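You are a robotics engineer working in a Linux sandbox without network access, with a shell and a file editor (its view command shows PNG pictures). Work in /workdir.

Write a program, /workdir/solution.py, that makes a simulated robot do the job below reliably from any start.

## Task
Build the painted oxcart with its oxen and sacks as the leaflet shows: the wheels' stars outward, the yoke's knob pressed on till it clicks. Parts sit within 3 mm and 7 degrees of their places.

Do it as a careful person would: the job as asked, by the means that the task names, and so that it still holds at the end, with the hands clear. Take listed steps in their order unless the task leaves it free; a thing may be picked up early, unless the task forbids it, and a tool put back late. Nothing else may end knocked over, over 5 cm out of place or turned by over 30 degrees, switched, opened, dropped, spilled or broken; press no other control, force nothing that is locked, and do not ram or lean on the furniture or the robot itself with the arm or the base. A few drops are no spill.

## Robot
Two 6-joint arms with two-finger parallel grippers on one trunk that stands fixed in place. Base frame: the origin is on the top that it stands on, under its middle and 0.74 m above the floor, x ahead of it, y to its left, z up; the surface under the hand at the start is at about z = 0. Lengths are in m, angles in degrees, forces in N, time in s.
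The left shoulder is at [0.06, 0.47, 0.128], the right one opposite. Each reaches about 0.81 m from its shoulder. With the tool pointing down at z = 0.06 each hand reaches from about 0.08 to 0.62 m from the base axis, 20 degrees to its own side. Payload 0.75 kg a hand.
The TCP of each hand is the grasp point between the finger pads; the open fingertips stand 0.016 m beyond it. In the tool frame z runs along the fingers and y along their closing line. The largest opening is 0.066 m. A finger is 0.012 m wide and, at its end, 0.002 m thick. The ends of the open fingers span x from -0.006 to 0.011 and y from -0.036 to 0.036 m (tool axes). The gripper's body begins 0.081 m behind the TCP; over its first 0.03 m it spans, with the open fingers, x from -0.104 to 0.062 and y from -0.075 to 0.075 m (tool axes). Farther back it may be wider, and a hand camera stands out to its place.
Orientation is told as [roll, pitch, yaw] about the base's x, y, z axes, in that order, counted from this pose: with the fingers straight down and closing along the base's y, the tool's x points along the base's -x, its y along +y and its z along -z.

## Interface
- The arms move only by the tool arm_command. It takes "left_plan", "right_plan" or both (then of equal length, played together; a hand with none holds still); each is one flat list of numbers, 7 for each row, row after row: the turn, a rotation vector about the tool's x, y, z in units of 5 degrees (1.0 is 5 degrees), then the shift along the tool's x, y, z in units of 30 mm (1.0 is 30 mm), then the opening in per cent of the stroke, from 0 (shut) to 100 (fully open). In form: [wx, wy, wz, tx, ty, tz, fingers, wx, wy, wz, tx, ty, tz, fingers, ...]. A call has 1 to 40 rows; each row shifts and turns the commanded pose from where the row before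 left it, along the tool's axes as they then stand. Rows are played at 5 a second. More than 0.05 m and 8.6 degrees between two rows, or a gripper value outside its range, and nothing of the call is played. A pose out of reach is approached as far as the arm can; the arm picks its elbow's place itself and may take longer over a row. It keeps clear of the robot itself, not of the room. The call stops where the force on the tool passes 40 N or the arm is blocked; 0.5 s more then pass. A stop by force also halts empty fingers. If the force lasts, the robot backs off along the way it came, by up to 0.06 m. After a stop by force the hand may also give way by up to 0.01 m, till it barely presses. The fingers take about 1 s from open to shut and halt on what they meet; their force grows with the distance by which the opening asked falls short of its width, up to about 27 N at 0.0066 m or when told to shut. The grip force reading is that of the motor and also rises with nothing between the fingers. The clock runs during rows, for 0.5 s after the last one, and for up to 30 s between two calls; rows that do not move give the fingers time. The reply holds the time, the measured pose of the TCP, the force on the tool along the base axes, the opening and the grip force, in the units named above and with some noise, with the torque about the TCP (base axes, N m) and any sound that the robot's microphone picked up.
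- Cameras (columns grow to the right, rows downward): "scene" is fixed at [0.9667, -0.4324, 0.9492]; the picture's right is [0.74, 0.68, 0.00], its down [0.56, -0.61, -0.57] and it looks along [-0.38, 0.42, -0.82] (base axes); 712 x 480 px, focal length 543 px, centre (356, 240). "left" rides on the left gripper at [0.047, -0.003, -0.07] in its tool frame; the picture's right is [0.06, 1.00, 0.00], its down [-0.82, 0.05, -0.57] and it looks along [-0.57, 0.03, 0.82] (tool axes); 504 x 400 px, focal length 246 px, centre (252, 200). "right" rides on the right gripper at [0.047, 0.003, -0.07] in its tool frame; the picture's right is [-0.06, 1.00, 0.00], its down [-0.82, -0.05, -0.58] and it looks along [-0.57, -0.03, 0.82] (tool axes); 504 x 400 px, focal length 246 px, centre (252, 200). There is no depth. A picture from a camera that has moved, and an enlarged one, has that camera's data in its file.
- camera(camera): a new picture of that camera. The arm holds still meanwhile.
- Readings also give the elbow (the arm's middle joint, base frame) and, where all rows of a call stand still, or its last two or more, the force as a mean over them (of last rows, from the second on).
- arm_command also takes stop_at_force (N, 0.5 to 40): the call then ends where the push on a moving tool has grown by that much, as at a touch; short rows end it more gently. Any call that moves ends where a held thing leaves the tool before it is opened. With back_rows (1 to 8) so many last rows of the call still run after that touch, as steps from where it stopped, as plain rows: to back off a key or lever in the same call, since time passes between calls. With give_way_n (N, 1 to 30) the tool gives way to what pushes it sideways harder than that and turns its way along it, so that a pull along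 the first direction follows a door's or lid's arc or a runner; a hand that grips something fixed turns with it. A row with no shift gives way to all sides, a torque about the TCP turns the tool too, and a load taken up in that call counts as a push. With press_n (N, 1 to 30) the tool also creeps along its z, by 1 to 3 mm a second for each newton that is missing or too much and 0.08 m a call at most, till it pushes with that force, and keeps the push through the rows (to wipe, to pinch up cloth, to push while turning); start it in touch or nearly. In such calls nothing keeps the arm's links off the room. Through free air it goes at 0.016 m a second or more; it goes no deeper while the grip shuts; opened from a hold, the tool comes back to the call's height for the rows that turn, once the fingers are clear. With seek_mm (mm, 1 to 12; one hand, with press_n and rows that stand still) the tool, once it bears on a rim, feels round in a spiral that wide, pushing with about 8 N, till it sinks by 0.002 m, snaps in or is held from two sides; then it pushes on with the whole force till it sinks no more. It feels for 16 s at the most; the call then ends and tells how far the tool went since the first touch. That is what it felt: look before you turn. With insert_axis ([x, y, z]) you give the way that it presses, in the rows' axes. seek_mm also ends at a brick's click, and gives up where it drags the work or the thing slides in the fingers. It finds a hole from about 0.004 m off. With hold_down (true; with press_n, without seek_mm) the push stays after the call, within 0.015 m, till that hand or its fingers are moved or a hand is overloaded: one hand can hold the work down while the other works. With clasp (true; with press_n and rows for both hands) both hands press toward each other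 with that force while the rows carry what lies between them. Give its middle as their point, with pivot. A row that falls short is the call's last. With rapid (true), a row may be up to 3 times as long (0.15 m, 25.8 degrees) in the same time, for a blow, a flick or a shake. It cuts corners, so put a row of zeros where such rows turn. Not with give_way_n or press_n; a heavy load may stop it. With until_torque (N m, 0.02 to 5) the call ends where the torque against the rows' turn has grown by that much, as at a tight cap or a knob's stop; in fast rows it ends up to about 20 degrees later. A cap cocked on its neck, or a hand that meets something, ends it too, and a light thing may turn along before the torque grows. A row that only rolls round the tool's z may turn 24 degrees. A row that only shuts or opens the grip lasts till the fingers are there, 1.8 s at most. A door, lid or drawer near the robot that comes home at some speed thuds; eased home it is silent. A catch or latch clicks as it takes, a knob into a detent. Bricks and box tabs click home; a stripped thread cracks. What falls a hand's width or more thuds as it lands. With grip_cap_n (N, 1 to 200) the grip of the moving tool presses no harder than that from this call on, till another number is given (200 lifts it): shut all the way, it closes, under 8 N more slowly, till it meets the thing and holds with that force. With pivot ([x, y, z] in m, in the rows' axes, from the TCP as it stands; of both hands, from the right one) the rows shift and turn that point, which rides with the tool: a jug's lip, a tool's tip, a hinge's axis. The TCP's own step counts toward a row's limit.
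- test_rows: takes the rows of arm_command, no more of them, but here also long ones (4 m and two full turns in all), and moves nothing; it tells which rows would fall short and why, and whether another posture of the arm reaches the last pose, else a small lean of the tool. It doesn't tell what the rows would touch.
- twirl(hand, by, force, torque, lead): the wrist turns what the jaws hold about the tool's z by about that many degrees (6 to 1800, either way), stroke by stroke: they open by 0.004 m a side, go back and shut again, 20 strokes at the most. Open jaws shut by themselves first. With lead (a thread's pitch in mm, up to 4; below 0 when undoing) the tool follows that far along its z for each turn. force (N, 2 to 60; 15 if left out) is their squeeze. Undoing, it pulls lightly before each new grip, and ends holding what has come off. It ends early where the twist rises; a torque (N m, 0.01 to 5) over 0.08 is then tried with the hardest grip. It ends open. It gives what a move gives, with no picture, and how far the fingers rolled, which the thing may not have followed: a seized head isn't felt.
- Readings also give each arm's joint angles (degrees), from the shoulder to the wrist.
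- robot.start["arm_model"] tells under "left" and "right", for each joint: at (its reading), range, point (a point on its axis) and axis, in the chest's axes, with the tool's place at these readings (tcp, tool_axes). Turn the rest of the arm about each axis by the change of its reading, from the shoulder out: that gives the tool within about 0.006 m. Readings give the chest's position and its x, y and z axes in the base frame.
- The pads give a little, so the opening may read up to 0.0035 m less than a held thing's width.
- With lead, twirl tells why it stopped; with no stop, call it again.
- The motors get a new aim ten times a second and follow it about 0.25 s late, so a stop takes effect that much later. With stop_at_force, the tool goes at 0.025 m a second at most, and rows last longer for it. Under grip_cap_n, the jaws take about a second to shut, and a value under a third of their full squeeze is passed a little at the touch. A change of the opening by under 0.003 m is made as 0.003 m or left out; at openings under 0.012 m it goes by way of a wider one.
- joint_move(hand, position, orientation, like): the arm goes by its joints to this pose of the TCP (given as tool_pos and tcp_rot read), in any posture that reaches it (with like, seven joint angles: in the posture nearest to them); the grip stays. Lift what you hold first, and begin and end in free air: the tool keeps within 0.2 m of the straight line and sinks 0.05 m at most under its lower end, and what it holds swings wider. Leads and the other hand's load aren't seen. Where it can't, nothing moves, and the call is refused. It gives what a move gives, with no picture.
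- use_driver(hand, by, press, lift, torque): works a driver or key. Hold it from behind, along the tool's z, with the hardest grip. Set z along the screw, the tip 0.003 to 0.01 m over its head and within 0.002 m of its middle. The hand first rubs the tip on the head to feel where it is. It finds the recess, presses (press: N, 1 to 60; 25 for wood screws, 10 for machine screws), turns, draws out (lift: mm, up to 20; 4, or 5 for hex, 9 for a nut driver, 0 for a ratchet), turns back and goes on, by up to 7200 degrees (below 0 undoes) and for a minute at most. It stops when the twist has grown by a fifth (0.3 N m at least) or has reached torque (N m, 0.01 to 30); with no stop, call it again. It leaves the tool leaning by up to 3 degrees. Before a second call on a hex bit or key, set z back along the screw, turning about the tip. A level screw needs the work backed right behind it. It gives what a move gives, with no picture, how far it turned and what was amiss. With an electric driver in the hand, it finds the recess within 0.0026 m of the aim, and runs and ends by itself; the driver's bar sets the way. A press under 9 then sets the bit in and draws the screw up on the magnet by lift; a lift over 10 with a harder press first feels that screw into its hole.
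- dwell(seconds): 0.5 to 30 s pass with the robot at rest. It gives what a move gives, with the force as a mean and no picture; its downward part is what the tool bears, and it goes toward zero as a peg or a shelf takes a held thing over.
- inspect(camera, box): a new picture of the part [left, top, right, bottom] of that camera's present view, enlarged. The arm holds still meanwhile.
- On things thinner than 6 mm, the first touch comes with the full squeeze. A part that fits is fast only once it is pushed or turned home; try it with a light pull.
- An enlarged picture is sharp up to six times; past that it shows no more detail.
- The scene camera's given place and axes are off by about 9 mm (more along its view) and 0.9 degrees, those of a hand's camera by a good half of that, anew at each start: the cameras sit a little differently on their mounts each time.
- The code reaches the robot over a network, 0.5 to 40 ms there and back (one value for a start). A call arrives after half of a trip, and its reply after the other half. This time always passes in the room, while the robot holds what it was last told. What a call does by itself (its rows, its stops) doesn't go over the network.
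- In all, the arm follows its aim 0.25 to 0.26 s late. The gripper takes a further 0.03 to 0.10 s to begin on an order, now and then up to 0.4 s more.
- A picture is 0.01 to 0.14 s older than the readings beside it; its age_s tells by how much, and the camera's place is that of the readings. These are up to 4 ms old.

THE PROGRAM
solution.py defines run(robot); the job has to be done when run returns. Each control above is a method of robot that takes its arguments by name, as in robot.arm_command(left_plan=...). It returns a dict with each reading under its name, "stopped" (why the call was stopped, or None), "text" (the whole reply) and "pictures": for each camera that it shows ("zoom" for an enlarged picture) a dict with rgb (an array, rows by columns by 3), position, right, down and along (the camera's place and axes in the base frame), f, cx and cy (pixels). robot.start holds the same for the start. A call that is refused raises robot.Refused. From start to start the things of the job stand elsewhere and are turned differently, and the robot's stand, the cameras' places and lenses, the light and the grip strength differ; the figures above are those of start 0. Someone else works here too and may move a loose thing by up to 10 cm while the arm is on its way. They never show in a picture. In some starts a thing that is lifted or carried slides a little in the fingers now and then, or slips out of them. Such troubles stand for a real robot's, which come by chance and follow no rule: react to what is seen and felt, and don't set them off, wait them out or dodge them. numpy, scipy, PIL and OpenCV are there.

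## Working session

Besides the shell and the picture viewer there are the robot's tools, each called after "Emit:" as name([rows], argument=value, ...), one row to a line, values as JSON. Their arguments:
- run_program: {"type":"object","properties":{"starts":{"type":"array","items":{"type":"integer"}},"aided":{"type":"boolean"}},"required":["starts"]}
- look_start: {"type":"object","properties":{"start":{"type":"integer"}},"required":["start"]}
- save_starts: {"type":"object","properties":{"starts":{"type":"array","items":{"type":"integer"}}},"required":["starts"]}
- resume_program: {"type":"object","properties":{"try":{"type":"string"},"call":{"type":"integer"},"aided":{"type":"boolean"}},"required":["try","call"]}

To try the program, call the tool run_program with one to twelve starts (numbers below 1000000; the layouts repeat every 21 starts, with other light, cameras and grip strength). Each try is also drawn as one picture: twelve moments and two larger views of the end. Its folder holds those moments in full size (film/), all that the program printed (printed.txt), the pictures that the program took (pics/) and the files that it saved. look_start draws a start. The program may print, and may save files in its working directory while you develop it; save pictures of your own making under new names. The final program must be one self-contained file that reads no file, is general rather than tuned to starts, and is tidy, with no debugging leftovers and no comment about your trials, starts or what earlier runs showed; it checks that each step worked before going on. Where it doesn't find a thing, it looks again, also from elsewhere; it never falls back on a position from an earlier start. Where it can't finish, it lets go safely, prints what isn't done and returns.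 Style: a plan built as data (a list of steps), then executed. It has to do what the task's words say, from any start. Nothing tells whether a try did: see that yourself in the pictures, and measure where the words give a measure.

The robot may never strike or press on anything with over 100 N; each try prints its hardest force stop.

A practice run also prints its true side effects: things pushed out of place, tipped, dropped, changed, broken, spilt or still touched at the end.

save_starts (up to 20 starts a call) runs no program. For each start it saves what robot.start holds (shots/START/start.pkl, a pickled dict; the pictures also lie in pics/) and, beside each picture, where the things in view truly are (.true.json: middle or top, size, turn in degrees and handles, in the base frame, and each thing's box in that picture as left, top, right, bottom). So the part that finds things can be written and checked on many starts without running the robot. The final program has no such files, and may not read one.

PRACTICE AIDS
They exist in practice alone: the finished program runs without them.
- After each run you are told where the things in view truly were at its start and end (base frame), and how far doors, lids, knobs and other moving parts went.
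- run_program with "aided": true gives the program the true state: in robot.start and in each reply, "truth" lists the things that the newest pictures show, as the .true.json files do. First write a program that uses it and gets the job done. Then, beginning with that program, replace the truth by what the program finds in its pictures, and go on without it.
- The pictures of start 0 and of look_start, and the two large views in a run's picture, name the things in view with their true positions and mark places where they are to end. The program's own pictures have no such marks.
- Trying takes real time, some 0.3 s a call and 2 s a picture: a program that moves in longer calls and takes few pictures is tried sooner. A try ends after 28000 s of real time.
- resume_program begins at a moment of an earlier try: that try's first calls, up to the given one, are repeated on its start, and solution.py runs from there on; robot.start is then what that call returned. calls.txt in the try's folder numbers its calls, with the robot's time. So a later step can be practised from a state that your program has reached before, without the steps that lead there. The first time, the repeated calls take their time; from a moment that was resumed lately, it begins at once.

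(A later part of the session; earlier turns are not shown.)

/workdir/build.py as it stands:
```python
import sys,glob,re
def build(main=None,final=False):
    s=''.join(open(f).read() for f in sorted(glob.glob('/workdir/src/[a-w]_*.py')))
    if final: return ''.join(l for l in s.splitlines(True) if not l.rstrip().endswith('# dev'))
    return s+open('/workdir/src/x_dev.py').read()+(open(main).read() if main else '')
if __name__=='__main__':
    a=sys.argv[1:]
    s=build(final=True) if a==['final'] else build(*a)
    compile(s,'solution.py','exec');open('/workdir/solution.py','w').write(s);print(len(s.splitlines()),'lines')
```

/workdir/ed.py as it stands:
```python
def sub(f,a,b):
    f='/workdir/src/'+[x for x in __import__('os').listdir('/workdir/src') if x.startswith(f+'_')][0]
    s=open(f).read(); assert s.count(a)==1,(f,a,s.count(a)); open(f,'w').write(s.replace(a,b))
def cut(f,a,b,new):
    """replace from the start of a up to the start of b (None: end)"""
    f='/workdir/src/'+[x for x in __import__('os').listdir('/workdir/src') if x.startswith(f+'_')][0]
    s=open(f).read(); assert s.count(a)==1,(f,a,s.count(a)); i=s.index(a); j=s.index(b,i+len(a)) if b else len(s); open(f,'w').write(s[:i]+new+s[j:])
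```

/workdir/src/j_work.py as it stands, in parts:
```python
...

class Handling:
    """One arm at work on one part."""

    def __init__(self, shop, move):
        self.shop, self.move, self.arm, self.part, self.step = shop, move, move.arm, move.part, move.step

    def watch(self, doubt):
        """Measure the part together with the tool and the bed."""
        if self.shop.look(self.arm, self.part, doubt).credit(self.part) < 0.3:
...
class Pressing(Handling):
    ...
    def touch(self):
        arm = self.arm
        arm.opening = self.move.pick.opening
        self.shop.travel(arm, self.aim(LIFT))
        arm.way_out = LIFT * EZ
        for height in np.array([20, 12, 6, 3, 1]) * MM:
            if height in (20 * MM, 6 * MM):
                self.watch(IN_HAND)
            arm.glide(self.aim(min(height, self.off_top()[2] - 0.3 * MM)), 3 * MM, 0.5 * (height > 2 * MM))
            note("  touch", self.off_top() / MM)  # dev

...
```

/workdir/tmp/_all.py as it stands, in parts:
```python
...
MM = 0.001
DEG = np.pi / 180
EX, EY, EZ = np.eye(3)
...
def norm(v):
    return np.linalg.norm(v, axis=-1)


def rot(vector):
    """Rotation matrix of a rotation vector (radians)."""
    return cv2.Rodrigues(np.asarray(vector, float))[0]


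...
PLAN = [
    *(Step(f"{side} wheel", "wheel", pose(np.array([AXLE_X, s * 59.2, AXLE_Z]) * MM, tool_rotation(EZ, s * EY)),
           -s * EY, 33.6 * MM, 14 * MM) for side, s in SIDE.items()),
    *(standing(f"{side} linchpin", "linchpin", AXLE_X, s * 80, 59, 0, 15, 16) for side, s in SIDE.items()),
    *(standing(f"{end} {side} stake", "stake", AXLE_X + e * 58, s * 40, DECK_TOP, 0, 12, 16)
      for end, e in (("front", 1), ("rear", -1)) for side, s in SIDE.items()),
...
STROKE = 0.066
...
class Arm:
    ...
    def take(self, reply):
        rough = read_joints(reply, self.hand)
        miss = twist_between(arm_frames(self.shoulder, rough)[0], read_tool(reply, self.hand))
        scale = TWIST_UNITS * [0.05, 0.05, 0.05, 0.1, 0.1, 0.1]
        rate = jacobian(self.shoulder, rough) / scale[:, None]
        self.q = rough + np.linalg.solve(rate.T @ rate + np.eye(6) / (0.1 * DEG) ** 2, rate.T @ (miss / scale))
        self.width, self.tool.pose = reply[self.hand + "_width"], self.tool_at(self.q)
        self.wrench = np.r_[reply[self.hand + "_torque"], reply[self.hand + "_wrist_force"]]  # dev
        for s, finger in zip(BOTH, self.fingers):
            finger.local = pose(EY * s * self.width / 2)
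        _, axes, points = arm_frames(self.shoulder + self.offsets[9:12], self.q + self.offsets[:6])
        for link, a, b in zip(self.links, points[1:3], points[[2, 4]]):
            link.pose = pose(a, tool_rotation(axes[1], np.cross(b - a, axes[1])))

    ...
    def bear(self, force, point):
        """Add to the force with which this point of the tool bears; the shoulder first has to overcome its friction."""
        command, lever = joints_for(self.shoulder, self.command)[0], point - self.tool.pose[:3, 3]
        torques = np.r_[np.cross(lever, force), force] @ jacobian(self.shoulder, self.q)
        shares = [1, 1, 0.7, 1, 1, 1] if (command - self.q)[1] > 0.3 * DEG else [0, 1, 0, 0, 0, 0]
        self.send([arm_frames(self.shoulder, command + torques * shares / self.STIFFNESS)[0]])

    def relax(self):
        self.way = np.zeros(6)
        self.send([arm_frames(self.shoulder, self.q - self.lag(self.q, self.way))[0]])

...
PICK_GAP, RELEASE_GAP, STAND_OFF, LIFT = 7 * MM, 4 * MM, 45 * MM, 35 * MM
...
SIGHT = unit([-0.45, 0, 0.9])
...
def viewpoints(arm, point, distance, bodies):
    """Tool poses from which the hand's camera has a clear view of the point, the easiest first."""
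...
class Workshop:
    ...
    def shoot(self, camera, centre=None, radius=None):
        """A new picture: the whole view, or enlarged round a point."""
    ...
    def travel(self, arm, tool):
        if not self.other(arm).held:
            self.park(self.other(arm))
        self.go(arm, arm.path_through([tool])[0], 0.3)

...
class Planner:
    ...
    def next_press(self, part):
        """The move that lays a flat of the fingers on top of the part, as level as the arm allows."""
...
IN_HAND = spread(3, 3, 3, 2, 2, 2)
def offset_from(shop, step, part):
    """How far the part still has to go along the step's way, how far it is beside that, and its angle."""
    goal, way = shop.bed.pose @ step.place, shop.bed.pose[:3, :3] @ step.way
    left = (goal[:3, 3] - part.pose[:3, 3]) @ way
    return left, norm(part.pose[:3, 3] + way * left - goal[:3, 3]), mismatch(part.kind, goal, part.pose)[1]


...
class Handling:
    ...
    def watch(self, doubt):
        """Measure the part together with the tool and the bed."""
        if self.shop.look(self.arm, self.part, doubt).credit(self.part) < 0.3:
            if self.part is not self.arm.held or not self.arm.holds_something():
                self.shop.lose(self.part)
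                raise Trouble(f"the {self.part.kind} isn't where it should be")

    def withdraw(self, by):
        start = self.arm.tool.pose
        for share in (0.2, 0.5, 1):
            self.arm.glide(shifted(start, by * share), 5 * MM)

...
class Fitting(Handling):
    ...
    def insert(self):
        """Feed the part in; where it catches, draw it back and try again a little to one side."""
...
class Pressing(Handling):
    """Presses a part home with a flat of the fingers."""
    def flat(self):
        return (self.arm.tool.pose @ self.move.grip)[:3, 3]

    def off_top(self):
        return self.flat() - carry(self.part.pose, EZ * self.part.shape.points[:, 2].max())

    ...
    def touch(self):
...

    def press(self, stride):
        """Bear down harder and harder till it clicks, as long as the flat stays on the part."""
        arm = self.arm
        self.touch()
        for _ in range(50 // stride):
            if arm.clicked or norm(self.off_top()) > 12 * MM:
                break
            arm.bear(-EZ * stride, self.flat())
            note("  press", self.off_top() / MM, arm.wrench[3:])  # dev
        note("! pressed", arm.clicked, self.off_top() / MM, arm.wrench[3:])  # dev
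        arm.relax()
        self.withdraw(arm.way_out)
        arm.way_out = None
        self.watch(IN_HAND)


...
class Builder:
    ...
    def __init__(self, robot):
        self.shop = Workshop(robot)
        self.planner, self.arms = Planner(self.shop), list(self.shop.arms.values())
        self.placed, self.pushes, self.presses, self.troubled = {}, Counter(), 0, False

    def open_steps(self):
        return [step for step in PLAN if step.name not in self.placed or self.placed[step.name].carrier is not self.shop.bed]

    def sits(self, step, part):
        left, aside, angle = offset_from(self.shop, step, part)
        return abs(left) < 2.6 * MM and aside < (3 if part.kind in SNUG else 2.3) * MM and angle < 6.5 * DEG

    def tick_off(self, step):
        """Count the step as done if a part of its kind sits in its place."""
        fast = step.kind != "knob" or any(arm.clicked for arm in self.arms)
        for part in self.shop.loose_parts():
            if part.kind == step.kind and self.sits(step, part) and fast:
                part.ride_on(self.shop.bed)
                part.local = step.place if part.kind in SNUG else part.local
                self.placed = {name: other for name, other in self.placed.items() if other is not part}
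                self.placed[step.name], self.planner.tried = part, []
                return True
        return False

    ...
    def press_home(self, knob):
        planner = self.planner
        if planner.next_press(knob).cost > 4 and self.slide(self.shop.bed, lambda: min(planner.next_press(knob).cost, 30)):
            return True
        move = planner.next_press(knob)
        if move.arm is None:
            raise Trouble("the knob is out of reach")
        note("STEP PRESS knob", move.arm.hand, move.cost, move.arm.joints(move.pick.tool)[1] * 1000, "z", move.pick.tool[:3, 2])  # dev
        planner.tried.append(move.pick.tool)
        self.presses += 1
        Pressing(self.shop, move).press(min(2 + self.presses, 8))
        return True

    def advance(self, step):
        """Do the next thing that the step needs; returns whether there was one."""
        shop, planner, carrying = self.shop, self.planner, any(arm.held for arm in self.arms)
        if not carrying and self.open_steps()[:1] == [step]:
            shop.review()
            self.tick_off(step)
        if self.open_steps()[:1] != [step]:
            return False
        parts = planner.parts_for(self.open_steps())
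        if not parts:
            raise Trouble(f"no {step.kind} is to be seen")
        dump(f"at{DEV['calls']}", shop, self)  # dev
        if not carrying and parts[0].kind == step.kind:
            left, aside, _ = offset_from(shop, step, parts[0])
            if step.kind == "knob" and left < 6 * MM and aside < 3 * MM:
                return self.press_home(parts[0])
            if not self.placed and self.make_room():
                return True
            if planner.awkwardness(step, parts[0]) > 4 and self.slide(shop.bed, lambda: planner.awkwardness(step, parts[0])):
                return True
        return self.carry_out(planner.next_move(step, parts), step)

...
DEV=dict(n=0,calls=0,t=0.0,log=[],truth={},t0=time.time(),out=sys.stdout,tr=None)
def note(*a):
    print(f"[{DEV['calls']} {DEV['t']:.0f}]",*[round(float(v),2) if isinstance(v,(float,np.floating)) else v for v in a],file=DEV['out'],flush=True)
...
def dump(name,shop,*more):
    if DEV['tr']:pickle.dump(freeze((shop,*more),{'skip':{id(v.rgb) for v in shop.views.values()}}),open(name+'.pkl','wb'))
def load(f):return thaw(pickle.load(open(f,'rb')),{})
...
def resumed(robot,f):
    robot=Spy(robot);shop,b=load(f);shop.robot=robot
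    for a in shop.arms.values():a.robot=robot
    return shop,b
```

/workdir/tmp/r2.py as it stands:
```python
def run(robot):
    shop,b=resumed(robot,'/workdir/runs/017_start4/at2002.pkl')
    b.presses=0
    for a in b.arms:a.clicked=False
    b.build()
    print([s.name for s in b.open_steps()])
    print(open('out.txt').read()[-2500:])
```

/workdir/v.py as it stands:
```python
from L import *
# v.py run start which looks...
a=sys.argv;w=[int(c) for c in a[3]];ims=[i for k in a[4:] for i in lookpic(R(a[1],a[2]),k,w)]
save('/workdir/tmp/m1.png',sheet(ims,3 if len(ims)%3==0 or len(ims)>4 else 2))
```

View /workdir/tmp/m1.png

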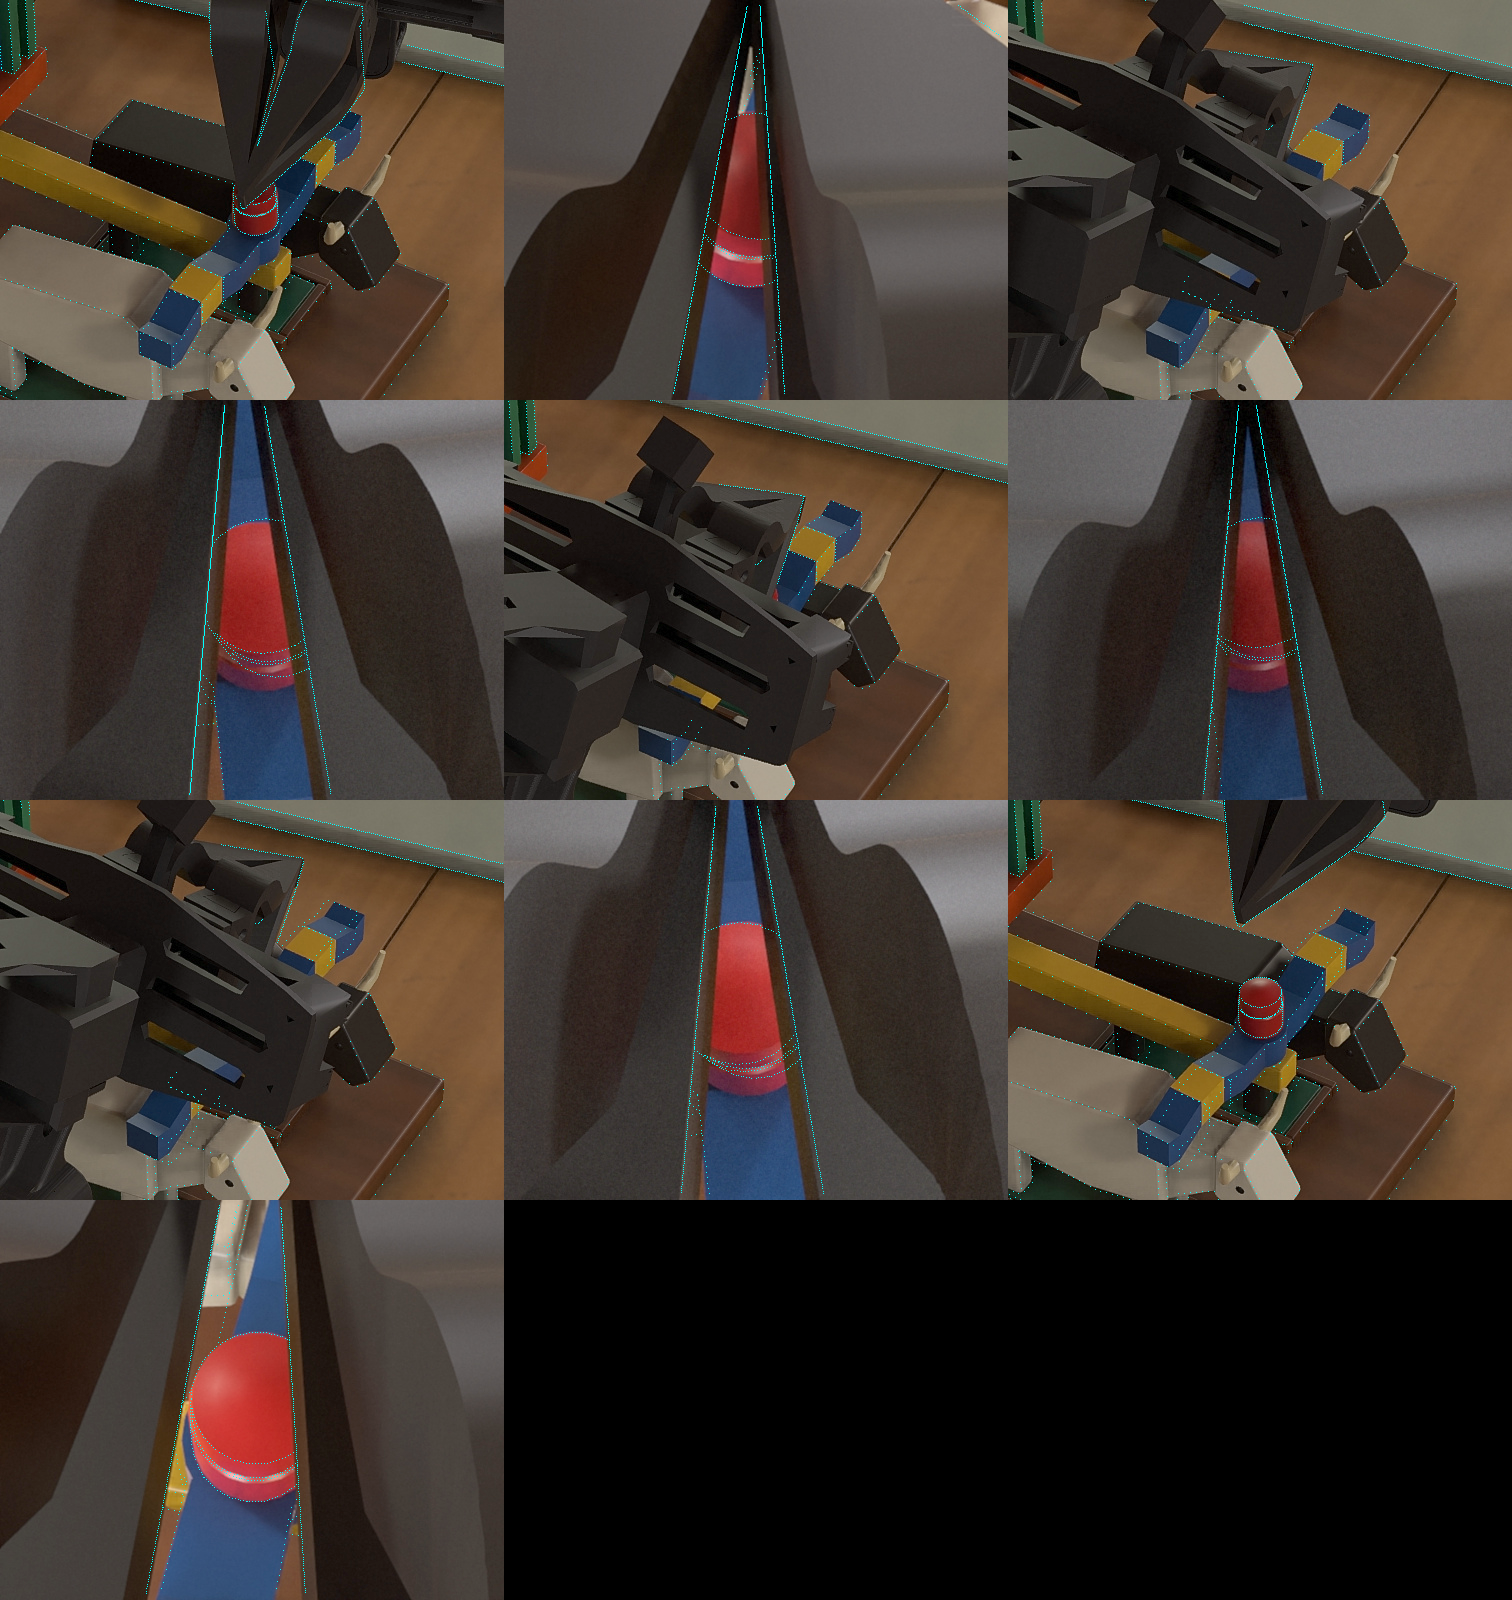

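```bash
cd /workdir && cat > tmp/q1.py <<'EOF'
from L import *
for k in range(1,8):
    shop,arm,pics,marks,parts,truth=load(f'runs/026_start4/look{k:03d}.pkl')
    for t in truth:
        if 'knob' in str(t.get('name',t)) or 'yoke' in str(t.get('name',t)):print(k,t)
EOF
./py tmp/q1.py | cut -c1-330
```

```text
1 {'name': 'ox yoke', 'centre': [0.533, 0.009, 0.099], 'size': [0.134, 0.019, 0.017], 'yaw': 86.0, 'tilt': 0, 'foot_top_z': [0.09, 0.107]}
2 {'name': 'ox yoke', 'centre': [0.533, 0.009, 0.099], 'size': [0.134, 0.019, 0.017], 'yaw': 86.0, 'tilt': 0, 'foot_top_z': [0.09, 0.107]}
```

```bash
cd /workdir && cat > tmp/r3.py <<'EOF'
def run(robot):
    shop,b=resumed(robot,'/workdir/runs/017_start4/at2002.pkl')
    b.presses=0
    for a in b.arms:a.clicked=False
    knob=[p for p in shop.things if p.kind=='knob'][0]
    R=shop.arms['right'];ims=[]
    tools=viewpoints(R,knob.middle,0.17,shop.things)
    look=tools[:,:3,:3]@SIGHT
    k=np.argmax(look[:,2]+0.3*look[:,0]+0.3*look[:,1]);print(look[k])
    R.opening=STROKE;shop.travel(R,tools[k]);shop.look(R,knob);shop.park=lambda *a:None
    def snap(tag):
        P=shop.shoot('right',knob.middle-4*MM*EZ,0.018);im=(255*(P.rgb/255.)**.7).astype(np.uint8)[:,60:440].copy()
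        cv2.putText(im,tag,(5,20),0,.7,(255,255,0),2);ims.append(im)
        t=[(t['centre'],t['tilt'],t['foot_top_z']) for t in DEV['truth'] if 'knob' in t['name']]
        print(tag,p.off_top()/MM,arm.wrench[3:],arm.clicked,t)
    m=b.planner.next_press(knob);p=Pressing(shop,m);arm=p.arm
    snap('start')
    for rep,n in enumerate((4,7,10,12,12)):
        p.touch();snap(f'{rep} touch')
        for i in range(n):
            try:arm.bear(-EZ*3,p.flat())
            except Trouble as t:print('stop');break
            if i%3==0 or i==n-1 or arm.clicked:snap(f'{rep} {i}')
            if arm.clicked:break
        arm.relax();p.withdraw(LIFT*EZ);snap(f'{rep} off')
        if arm.clicked:break
    pickle.dump(ims,open('ims.pkl','wb'))
EOF
python3 build.py tmp/r3.py
```

```text
2262 lines
```

Emit:
resume_program(try="runs/017_start4", call=2002, aided=true)

```text
start 4: the program crashed; ended at 1852 s after 12 calls; force stops 0; side effects: none; picture: runs/027_start4/film.png
truly, at the start (base frame, m): oxcart bed middle [0.476, 0.036, 0.056], turned 87.0 degrees; oxcart wheel middle [0.399, -0.365, 0.061], turned -88.0 degrees; linchpin middle [0.337, -0.318, 0.025], turned -94.0 degrees; grooved stake middle [0.5, -0.296, 0.045], turned 93.0 degrees; grooved stake middle [0.497, -0.236, 0.045], turned 93.0 degrees; cart side middle [0.395, -0.291, 0.034], turned -177.0 degrees; cart gate middle [0.35, -0.194, 0.04], turned 93.0 degrees; toy coffee sack middle [0.436, -0.209, 0.044], turned 37.0 degrees; white ox middle [0.573, -0.159, 0.05], turned -169.0 degrees; oxcart wheel middle [0.408, 0.457, 0.061], turned -83.0 degrees; linchpin middle [0.635, 0.279, 0.025], turned -167.0 degrees; grooved stake middle [0.521, 0.407, 0.045], turned 97.0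 degrees; grooved stake middle [0.528, 0.348, 0.045], turned 97.0 degrees; cart side middle [0.418, 0.384, 0.034], turned -173.0 degrees; cart gate middle [0.39, 0.28, 0.04], turned 97.0 degrees; toy coffee sack middle [0.464, 0.317, 0.044], turned 94.0 degrees
truly, at the end (base frame, m): oxcart bed middle [0.419, 0.016, 0.056], turned 86.0 degrees; oxcart wheel middle [0.34, -0.042, 0.068], turned 176.0 degrees; grooved stake middle [0.399, -0.022, 0.112], turned 174.0 degrees; cart side middle [0.342, -0.019, 0.116], turned -4.0 degrees; cart gate middle [0.286, 0.026, 0.122], turned 86.0 degrees; toy coffee sack middle [0.316, 0.023, 0.126], turned 53.0 degrees; white ox middle [0.503, -0.029, 0.057], turned 87.0 degrees; oxcart wheel middle [0.348, 0.086, 0.068], turned 176.0 degrees; grooved stake middle [0.404, 0.058, 0.112], turned -4.0 degrees; grooved stake middle [0.289, 0.065, 0.112], turned -4.0 degrees; cart side middle [0.346, 0.061, 0.116], turned 176.0 degrees; cart gate middle [0.402, 0.018, 0.122], turned 86.0 degrees; toy coffee sack middle [0.372, 0.019, 0.126], turned 72.0 degrees; black ox middle [0.509, 0.05, 0.057], turned 86.0 degrees; ox yoke middle [0.533, 0.009, 0.099], turned 86.0 degrees; yoke knob middle [0.533, 0.009, 0.112], turned -155.0 degrees
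[ 0.16  0.91 -0.38]
start [-244.35  513.71  214.01] [7.8 1.3 5.7] False []
Traceback (most recent call last):
  File "solution.py", line 2254, in run
    p.touch();snap(f'{rep} touch')
    ~~~~~~~^^
  File "solution.py", line 1963, in touch
    self.watch(IN_HAND)
    ~~~~~~~~~~^^^^^^^^^
  File "solution.py", line 1787, in watch
    if self.shop.look(self.arm, self.part, doubt).credit(self.part) < 0.3:
       ~~~~~~~~~~~~~~^^^^^^^^^^^^^^^^^^^^^^^^^^^^
  File "solution.py", line 1439, in look
    show(self, arm, pictures, marks, [part] if part else [], result)  # dev
    ~~~~^^^^^^^^^^^^^^^^^^^^^^^^^^^^^^^^^^^^^^^^^^^^^^^^^^^^^^^^^^^^
  File "solution.py", line 2231, in show
    dump(f"look{DEV['n']:03d}",shop,arm,pictures,marks,parts,DEV['truth'])
    ~~~~^^^^^^^^^^^^^^^^^^^^^^^^^^^^^^^^^^^^^^^^^^^^^^^^^^^^^^^^^^^^^^^^^^
  File "solution.py", line 2226, in dump
    if DEV['tr']:pickle.dump(freeze((shop,*more),{'skip':{id(v.rgb) for v in shop.views.values()}}),open(name+'.pkl','wb'))
                 ~~~~~~~~~~~^^^^^^^^^^^^^^^^^^^^^^^^^^^^^^^^^^^^^^^^^^^^^^^^^^^^^^^^^^^^^^^^^^^^^^^^^^^^^^^^^^^^^^^^^^^^^^^
AttributeError: Can't get local object 'run.<locals>.<lambda>'
```

```bash
cd /workdir && sed -i 's/shop.park=lambda \*a:None/Workshop.park=lambda *a:None/' tmp/r3.py && python3 build.py tmp/r3.py
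```

```text
2262 lines
```

Emit:
resume_program(try="runs/017_start4", call=2002, aided=true)

```text
start 4: the program ran to its end; ended at 1887 s after 63 calls; force stops 0; side effects: none; picture: runs/028_start4/film.png
truly, at the start (base frame, m): oxcart bed middle [0.476, 0.036, 0.056], turned 87.0 degrees; oxcart wheel middle [0.399, -0.365, 0.061], turned -88.0 degrees; linchpin middle [0.337, -0.318, 0.025], turned -94.0 degrees; grooved stake middle [0.5, -0.296, 0.045], turned 93.0 degrees; grooved stake middle [0.497, -0.236, 0.045], turned 93.0 degrees; cart side middle [0.395, -0.291, 0.034], turned -177.0 degrees; cart gate middle [0.35, -0.194, 0.04], turned 93.0 degrees; toy coffee sack middle [0.436, -0.209, 0.044], turned 37.0 degrees; white ox middle [0.573, -0.159, 0.05], turned -169.0 degrees; oxcart wheel middle [0.408, 0.457, 0.061], turned -83.0 degrees; linchpin middle [0.635, 0.279, 0.025], turned -167.0 degrees; grooved stake middle [0.521, 0.407, 0.045], turned 97.0 degrees; grooved stake middle [0.528, 0.348, 0.045], turned 97.0 degrees; cart side middle [0.418, 0.384, 0.034], turned -173.0 degrees; cart gate middle [0.39, 0.28, 0.04], turned 97.0 degrees; toy coffee sack middle [0.464, 0.317, 0.044], turned 94.0 degrees
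truly, at the end (base frame, m): oxcart bed middle [0.419, 0.016, 0.056], turned 86.0 degrees; oxcart wheel middle [0.34, -0.042, 0.068], turned 176.0 degrees; grooved stake middle [0.399, -0.022, 0.112], turned 174.0 degrees; cart side middle [0.342, -0.019, 0.116], turned -4.0 degrees; cart gate middle [0.286, 0.026, 0.122], turned 86.0 degrees; toy coffee sack middle [0.316, 0.023, 0.126], turned 53.0 degrees; white ox middle [0.503, -0.029, 0.057], turned 87.0 degrees; oxcart wheel middle [0.348, 0.086, 0.068], turned 176.0 degrees; grooved stake middle [0.404, 0.058, 0.112], turned -4.0 degrees; grooved stake middle [0.289, 0.065, 0.112], turned -4.0 degrees; cart side middle [0.346, 0.061, 0.116], turned 176.0 degrees; cart gate middle [0.402, 0.018, 0.122], turned 86.0 degrees; toy coffee sack middle [0.372, 0.019, 0.126], turned 72.0 degrees; black ox middle [0.509, 0.05, 0.057], turned 86.0 degrees; ox yoke middle [0.533, 0.009, 0.099], turned 86.0 degrees; yoke knob middle [0.533, 0.009, 0.111], turned -155.0 degrees
[ 0.16  0.91 -0.38]
start [-244.35  513.71  214.01] [7.8 1.3 5.7] False []
0 touch [-1.02  0.01  1.94] [-10.5   6.1   4.4] False []
0 0 [-0.66 -0.32  1.85] [-8.8  4.   5.6] False []
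0 3 [ 0.39 -1.13  1.45] [-5.5  6.  14.3] False []
0 off [-0.32 -0.34 35.14] [-0.4 -0.5 -6. ] False []
1 touch [-0.06 -0.59  1.56] [ 2.5 -2.1  3.6] False []
1 0 [ 0.18 -0.72 -0.32] [-2.5  1.1  4.4] False []
1 3 [ 0.6  -0.99 -0.51] [-7.   5.4 10.3] False []
1 6 [ 0.83 -1.29 -1.91] [ 2.9 -0.9 19. ] True []
1 off [ 0.71 -1.77 29.39] [-0.9 -0.9 -6.3] True []
```

```bash
cd /workdir && python3 -c "
import pickle,numpy as np,cv2
I=pickle.load(open('runs/028_start4/ims.pkl','rb'))
I=[I[k] for k in (0,3,4,7,8,9)]
cv2.imwrite('tmp/m1.png',np.vstack([np.hstack(I[:3]),np.hstack(I[3:])])[:,:,::-1])"; grep -n "left" runs/028_start4/trace.txt | tail -12 | cut -c1-170; grep HEARD runs/028_start4/out.txt
```

```text
22:47 left [538.9    6.8  128.86] [-33.93  42.11 -20.19 -80.7   41.25 -81.19] w 0.0 25.6 F [2.5, -2.1, 3.6] b [-0.36  0.46 -0.01  0.03 -0.6  -0.48]  
23:49 left [539.14   6.67 127.  ] [-33.91  42.33 -20.15 -81.13  41.25 -80.72] w 0.0 25.3 F [-2.5, 1.1, 4.4] b [-0.36  0.46 -0.01  0.03 -0.6  -0.48]  
24:51 left [539.35   6.76 126.9 ] [-33.91  42.33 -20.14 -81.14  41.19 -80.93] w 0.0 25.1 F [-5.6, 3.0, 4.9] b [-0.36  0.46 -0.01  0.03 -0.6  -0.48]  
25:52 left [539.69   6.48 126.87] [-33.85  42.5  -20.14 -81.96  41.38 -80.71] w 0.0 24.4 F [-5.0, 4.0, 8.5] b [-0.36  0.46 -0.01  0.03 -0.6  -0.48]  
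26:53 left [539.7    6.48 126.87] [-33.85  42.49 -20.13 -81.94  41.35 -80.97] w 0.0 25.1 F [-7.0, 5.4, 10.3] b [-0.36  0.46 -0.01  0.03 -0.6  -0.48]  
27:55 left [539.98   6.48 126.59] [-33.81  42.59 -20.2  -82.12  41.45 -80.84] w 0.0 24.8 F [-4.6, 3.6, 13.4] b [-0.36  0.46 -0.01  0.03 -0.6  -0.48]  
28:56 left [540.11   6.37 126.41] [-33.82  42.62 -20.17 -82.32  41.4  -80.8 ] w 0.0 25.1 F [-9.1, 7.4, 15.6] b [-0.36  0.46 -0.01  0.03 -0.6  -0.48]  
29:57 left [539.96   6.17 125.46] [-33.88  42.66 -20.21 -81.96  41.27 -81.03] w 0.0 25.1 F [2.9, -0.9, 19.0] b [-0.36  0.46 -0.01  0.03 -0.6  -0.48]  
30:59 left [539.75   5.98 125.66] [-33.9   42.65 -20.22 -81.96  41.29 -81.24] w 0.0 24.8 F [-2.2, 2.6, -1.1] b [-0.36  0.46 -0.01  0.03 -0.6  -0.48]  
31:60 left [540.16   6.17 135.38] [-33.89  41.85 -20.57 -81.08  41.33 -82.68] w 0.0 24.5 F [2.4, -3.4, -6.2] b [-0.36  0.46 -0.01  0.03 -0.6  -0.48]  
32:61 left [539.54   6.66 143.46] [-33.91  41.01 -20.64 -80.16  41.33 -83.93] w 0.0 25.2 F [6.3, -3.0, -5.0] b [-0.36  0.37  0.   -0.02 -0.63 -0.51]  
33:62 left [539.88   5.7  156.77] [-33.93  40.33 -22.22 -77.42  41.92 -87.61] w 0.0 24.9 F [-0.9, -0.9, -6.3] b [-0.36  0.27  0.23 -0.31 -0.73 -0.21]  
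[57 1882] HEARD None ['heard: snap']
```

View /workdir/tmp/m1.png

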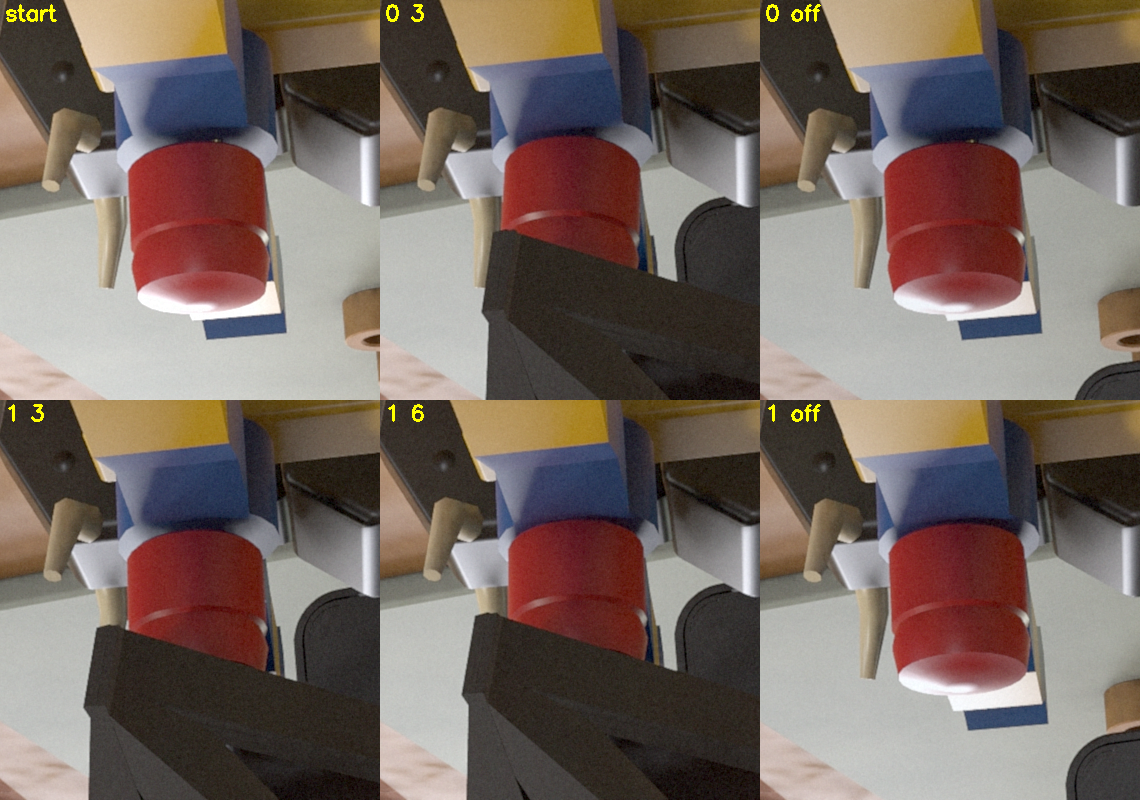

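```bash
cd /workdir && cat > tmp/ed1.py <<'EOF'
import sys;sys.path.insert(0,'/workdir')
from ed import *
sub('f','''        self.wrench = np.r_[reply[self.hand + "_torque"], reply[self.hand + "_wrist_force"]]  # dev\n''','''        self.force = np.array(reply[self.hand + "_wrist_force"])\n''')
cut('j','    def press(self',None,'''    def press(self):
        """Bear down harder and harder till it clicks. A part that is pushed askew jams, so steer against any drift."""
        arm = self.arm
        self.touch()
        start = self.flat()
        for stroke in range(36):
            if arm.clicked or norm(self.off_top()) > 12 * MM:
                break
            start = self.flat() if arm.force[2] < 9 else start
            rocking = max(stroke - 18, 0) * 0.12 * MM * rot(EZ * 0.8 * stroke)[0]
            steering = (start + rocking - self.flat()) * [1, 1, 0] * 40 * np.clip(arm.force[2] - 8, 0, 25)
            steering = steering * (stroke >= DEV.get("from", 0))  # dev
            arm.bear(steering - EZ * np.clip(33 - arm.force[2], -3, 3), self.flat())
            note("  press", self.off_top() / MM, arm.force)  # dev
        note("! pressed", stroke, arm.clicked, self.off_top() / MM, arm.force)  # dev
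        arm.relax()
        self.withdraw(arm.way_out)
        arm.way_out = None
        self.watch(IN_HAND)
''')
sub('k','''        self.presses += 1
        Pressing(self.shop, move).press(min(2 + self.presses, 8))
''','''        Pressing(self.shop, move).press()
''')
sub('k','self.placed, self.pushes, self.presses, self.troubled = {}, Counter(), 0, False','self.placed, self.pushes, self.troubled = {}, Counter(), False')
EOF
python3 tmp/ed1.py; cat > tmp/r2.py <<'EOF'
def run(robot):
    shop,b=resumed(robot,'/workdir/runs/017_start4/at2002.pkl')
    DEV['from']=12
    for a in b.arms:a.clicked=False
    b.build()
    print([s.name for s in b.open_steps()])
    print(''.join(l[:90].rstrip()+'\n' for l in open('out.txt') if 'touch' not in l)[-2500:])
EOF
python3 build.py tmp/r2.py;  cat > tmp/q1.py <<'EOF'
from L import *
for k in range(1,8):
    shop,arm,pics,marks,parts,truth=load(f'runs/026_start4/look{k:03d}.pkl')
    print(k,np.array(offset_from(shop,PLAN[-1],parts[0]))/[MM,MM,DEG])
EOF
./py tmp/q1.py
```

```text
2246 lines
1 [1.69 0.3  4.71]
2 [2.15 0.54 4.22]
3 [1.53 2.35 8.  ]
4 [0.18 2.8  9.12]
5 [ 4.06  1.92 11.56]
6 [1.37 0.69 2.25]
7 [1.45 0.73 0.63]
```

Emit:
resume_program(try="runs/017_start4", call=2002, aided=true)

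```text
start 4: the program ran to its end; ended at 1870 s after 45 calls; force stops 0; side effects: none; picture: runs/029_start4/film.png
truly, at the start (base frame, m): oxcart bed middle [0.476, 0.036, 0.056], turned 87.0 degrees; oxcart wheel middle [0.399, -0.365, 0.061], turned -88.0 degrees; linchpin middle [0.337, -0.318, 0.025], turned -94.0 degrees; grooved stake middle [0.5, -0.296, 0.045], turned 93.0 degrees; grooved stake middle [0.497, -0.236, 0.045], turned 93.0 degrees; cart side middle [0.395, -0.291, 0.034], turned -177.0 degrees; cart gate middle [0.35, -0.194, 0.04], turned 93.0 degrees; toy coffee sack middle [0.436, -0.209, 0.044], turned 37.0 degrees; white ox middle [0.573, -0.159, 0.05], turned -169.0 degrees; oxcart wheel middle [0.408, 0.457, 0.061], turned -83.0 degrees; linchpin middle [0.635, 0.279, 0.025], turned -167.0 degrees; grooved stake middle [0.521, 0.407, 0.045], turned 97.0 degrees; grooved stake middle [0.528, 0.348, 0.045], turned 97.0 degrees; cart side middle [0.418, 0.384, 0.034], turned -173.0 degrees; cart gate middle [0.39, 0.28, 0.04], turned 97.0 degrees; toy coffee sack middle [0.464, 0.317, 0.044], turned 94.0 degrees
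truly, at the end (base frame, m): oxcart bed middle [0.419, 0.016, 0.056], turned 86.0 degrees; oxcart wheel middle [0.34, -0.042, 0.068], turned 176.0 degrees; linchpin middle [0.339, -0.058, 0.074], turned -87.0 degrees; grooved stake middle [0.399, -0.022, 0.112], turned 174.0 degrees; grooved stake middle [0.283, -0.015, 0.112], turned 175.0 degrees; cart side middle [0.342, -0.019, 0.116], turned -4.0 degrees; cart gate middle [0.286, 0.026, 0.122], turned 86.0 degrees; toy coffee sack middle [0.317, 0.023, 0.126], turned 53.0 degrees; white ox middle [0.503, -0.029, 0.057], turned 87.0 degrees; grooved stake middle [0.404, 0.058, 0.112], turned -4.0 degrees; grooved stake middle [0.289, 0.065, 0.112], turned -4.0 degrees; cart side middle [0.346, 0.061, 0.116], turned 176.0 degrees; cart gate middle [0.402, 0.018, 0.122], turned 86.0 degrees; toy coffee sack middle [0.372, 0.019, 0.126], turned 72.0 degrees; black ox middle [0.509, 0.05, 0.057], turned 86.0 degrees; ox yoke middle [0.533, 0.009, 0.099], turned 86.0 degrees
[]
[3 0] STEP PRESS knob left 1.28 528.47 z [ 0.16 -0.92 -0.36]
[8 1838] look1 left dtool [0.04 0.26 0.   0.26 1.75 0.59] share 0.79 0.88 knob 0.54/0.83
[14 1843] look2 left dtool [-0.23 -0.17  0.05 -0.25 -0.43 -0.43] share 0.75 0.88 knob 0.63
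[18 1848]   press [ 0.7  -0.25  0.81] [0.  0.1 4.9]
[19 1848]   press [ 0.98 -0.38  0.54] [-11.6   8.7   8.4]
[20 1849]   press [ 0.96 -0.6   0.63] [-8.7  6.5 10.3]
[21 1850]   press [ 1.28 -1.26  0.14] [-9.   6.9 12.6]
[22 1851]   press [ 1.32 -1.16 -0.15] [-3.4  3.9 13.5]
[23 1852]   press [ 1.79 -0.97 -0.18] [-9.4  8.  17.4]
[24 1852]   press [ 1.8  -0.97 -0.18] [-5.   5.3 18.9]
[25 1853]   press [ 1.9  -0.79 -0.46] [-2.9  4.6 21.7]
[26 1854]   press [ 1.89 -0.86 -0.56] [ 2.2 -0.2 24.9]
[27 1854]   press [ 1.9  -0.76 -0.56] [ 3.  -0.5 28.2]
[28 1855]   press [ 1.89 -0.79 -0.67] [ 5.9 -0.6 30. ]
[29 1856]   press [ 1.66 -0.85 -0.94] [ 5.6  0.1 34.7]
[30 1857] HEARD None ['heard: snap']
[30 1857]   press [ 1.6  -0.64 -1.06] [-0.3  4.4 32.4]
[30 1857] ! pressed 13 True [ 1.6  -0.64 -1.06] [-0.3  4.4 32.4]
[38 1861] look3 left dtool [ 0.01  0.16 -0.01  0.35  0.76  1.01] share 0.85 0.89 knob 0.66
```

```bash
cd /workdir && cat > tmp/ed1.py <<'EOF'
import sys;sys.path.insert(0,'/workdir')
from ed import *
sub('j','''            steering = steering * (stroke >= DEV.get("from", 0))  # dev\n''','')
sub('j','''            if height in (20 * MM, 6 * MM):
                self.watch(IN_HAND)''','''            if height in (20 * MM, 6 * MM):
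                self.watch(IN_HAND / 25)''')
sub('j','''        arm.way_out = None
        self.watch(IN_HAND)
''' + '' if False else '''        self.withdraw(arm.way_out)
        arm.way_out = None
        self.watch(IN_HAND)
        note("left at"''','''        self.withdraw(arm.way_out)
        arm.way_out = None
        self.watch(IN_HAND)
        note("left at"''')
s=open('/workdir/src/j_work.py').read();assert s.endswith("        self.watch(IN_HAND)\n");open('/workdir/src/j_work.py','w').write(s[:-len("        self.watch(IN_HAND)\n")])
sub('k','''        return abs(left) < 2.6''','''        if part.kind == "knob":
            return perched(self.shop, step, part) and any(arm.clicked for arm in self.arms)
        return abs(left) < 2.6''')
sub('k','''        fast = step.kind != "knob" or any(arm.clicked for arm in self.arms)\n''','')
sub('k',' and fast:',':')
sub('k','''            left, aside, _ = offset_from(shop, step, parts[0])
            if step.kind == "knob" and left < 6 * MM and aside < 3 * MM:''','''            if step.kind == "knob" and perched(shop, step, parts[0]):''')
sub('j','class Handling:','''def perched(shop, step, part):
    """Whether the part stands on its seat, if not yet home."""
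    left, aside, angle = offset_from(shop, step, part)
    return abs(left) < 6 * MM and aside < 3.5 * MM and angle < 25 * DEG


class Handling:''')
EOF
python3 tmp/ed1.py
sed -n '/^\[381 /,/^\[464 /p' runs/017_start1/out.txt | cut -c1-170; ./py v.py 17 1 23 42 43 44 45 46 47
```

```text
[381 383] look41 left dtool [-0.02  0.   -0.03 -0.03 -0.1   0.23] share 0.64 0.76 linchpin 0.78/0.90
[381 383] in hand [-1.13  1.    0.41  0.46  0.37 -0.62]
[381 383] STEP PUT left linchpin  L 0.51 z [ 0.09 -0.35 -0.93] x [-0.28  0.89 -0.36]
[386 389] look42 left dtool [-0.4  -0.02  0.33  0.43 -0.73 -0.97] share 0.59 0.89 linchpin 0.72/0.60
[388 392]   feed 20.73 [-0.82  0.86  0.  ] [ 0.21 -0.2  -0.01]
[392 392] look43 left dtool [ 0.24  0.02 -0.1  -0.05  0.26  0.44] share 0.7 0.88 linchpin 0.88/0.74
[393 394]   feed 20.32 [0.18 0.46 0.  ] [ 0.07 -0.27 -0.07]
[394 395]   feed 17.38 [0.23 0.12 0.  ] [-0.37 -0.15 -0.29]
[395 396]   feed 13.83 [-0.28  0.06 -0.  ] [ 0.01  0.21 -0.24]
[396 397]   feed 12.17 [ 0.3  -0.37 -0.  ] [ 0.02  0.03 -0.01]
[397 398]   feed 10.3 [ 0.09 -0.08 -0.  ] [0.04 0.03 0.18]
[398 399]   feed 9.09 [ 0.13 -0.31 -0.  ] [ 0.05 -0.05  0.19]
[399 399]   feed 7.0 [ 0.05 -0.39 -0.  ] [ 0.09 -0.13 -0.1 ]
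[400 400]   feed 5.19 [ 0.22 -0.41 -0.  ] [-0.26  0.01  0.21]
[401 401]   feed 4.05 [ 0.25 -0.22 -0.  ] [-0.01 -0.35 -0.06]
[402 402]   feed 1.46 [-0.66 -0.37 -0.  ] [-0.    0.16 -0.04]
[403 402]   feed 1.06 [-0.2  -0.33 -0.  ] [-0.09  0.18  0.05]
[404 403]   feed 0.77 [ 0.05 -0.32 -0.  ] [-0.08  0.12  0.06]
[408 403] catch up [ 18.  -8. -15.  -7.  28. -15.  43. -36.  14.   5.   3. -33. -16.]
[408 403] look44 left dtool [ 0.1  -0.15  0.    0.19 -0.   -0.43] share 0.67 0.89 linchpin 0.69/0.00
[408 403] try 1 9.28 [  2.43 -11.47  -0.  ] [-44.97 -12.22   0.1 ] in hand [  1.88 -47.86   0.38 -13.99  -1.49  -4.39]
[409 407] TROUBLE the linchpin can't be set in from this grip
[415 410] STEP PUT left linchpin  L 1.24 z [ 0.05 -0.45 -0.89] x [ 0.12 -0.88  0.45]
[420 418] look45 left dtool [-0.01  0.06 -0.12  0.09 -0.31  0.6 ] share 0.81 0.9 linchpin 0.53/0.00
[422 421]   feed 24.62 [ 0.99 -0.02  0.  ] [-0.   -0.03 -0.07]
[423 422]   feed 21.18 [0.49 0.2  0.  ] [0.05 0.17 0.03]
[427 422] look46 left dtool [ 0.02  0.07 -0.03 -0.15 -0.05  0.06] share 0.8 0.91 linchpin 0.56/0.00
[428 424]   feed 18.53 [0.29 0.7  0.  ] [0.07 0.13 0.04]
[429 424]   feed 18.03 [0.21 1.   0.  ] [0.07 0.14 0.13]
[430 425]   feed 18.03 [0.3 1.  0. ] [0.07 0.14 0.13]
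[431 426]   feed 18.03 [0.31 1.   0.  ] [0.09 0.12 0.13]
[432 427]   feed 18.05 [0.34 1.   0.  ] [0.11 0.05 0.07]
[433 427]   feed 18.04 [0.35 0.99 0.  ] [0.09 0.04 0.08]
[434 429]   feed 14.68 [0.47 0.52 0.  ] [-0.08 -0.7  -0.23]
[435 430]   feed 14.74 [0.58 0.34 0.  ] [-0.08 -0.53 -0.3 ]
[436 430]   feed 14.73 [0.55 0.34 0.  ] [-0.11 -0.44 -0.24]
[437 432]   feed 13.67 [ 1.36 -0.19  0.  ] [-0.55 -0.63 -0.32]
[438 432]   feed 13.7 [ 1.27 -0.09  0.  ] [ 0.13 -0.52 -0.49]
[439 434]   feed 13.42 [ 2.02 -2.24 -0.  ] [-0.37 -0.68  0.02]
[440 435]   feed 11.23 [ 2.05 -2.11 -0.  ] [-0.77 -0.65  0.05]
[441 436]   feed 10.42 [ 1.49 -1.74 -0.  ] [-0.42 -0.23  0.02]
[442 437]   feed 10.09 [ 1.67 -1.72 -0.  ] [-0.46 -0.25 -0.09]
[443 438]   feed 7.17 [ 1.8  -1.39  0.  ] [-0.18 -0.73 -0.08]
[444 438]   feed 5.09 [ 1.7  -1.53  0.  ] [-0.32 -0.4  -0.14]
[445 440]   feed 4.08 [ 1.29 -1.28 -0.  ] [-0.48 -0.04  0.26]
[446 440]   feed 3.31 [ 0.49 -1.38 -0.  ] [-0.14 -0.26  0.22]
[447 441]   feed 3.08 [ 0.65 -1.53 -0.  ] [-0.58 -0.07  0.17]
[448 442]   feed 2.9 [ 0.89 -1.65 -0.  ] [-0.63 -0.26 -0.06]
[449 443]   feed 2.25 [ 1.11 -1.74 -0.  ] [-0.47 -0.61 -0.26]
[450 444]   feed 2.15 [ 1.18 -1.85 -0.  ] [-0.52 -0.43  0.14]
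[451 444]   feed 2.22 [ 1.15 -1.79 -0.  ] [-0.63 -0.34  0.08]
[455 444] catch up [ 22.  -8.  11.  -2.  16.  18.  -3.   6. -28.  18.   3. -16. -10.]
[455 444] look47 left dtool [-0.02  0.09  0.02  0.05 -0.28  0.01] share 0.69 0.9 linchpin 0.39/0.00
[455 444] try 1 2.49 [-0.43  5.09  0.  ] [-1.95  0.99 -0.36] in hand [-1.38  2.61 -0.65 -5.15  1.09 -2.89]
[464 452] catch up [  13. -132. -129. -118. -113. -112. -118. -112. -131.  -78. -129. -128. -117.]
```

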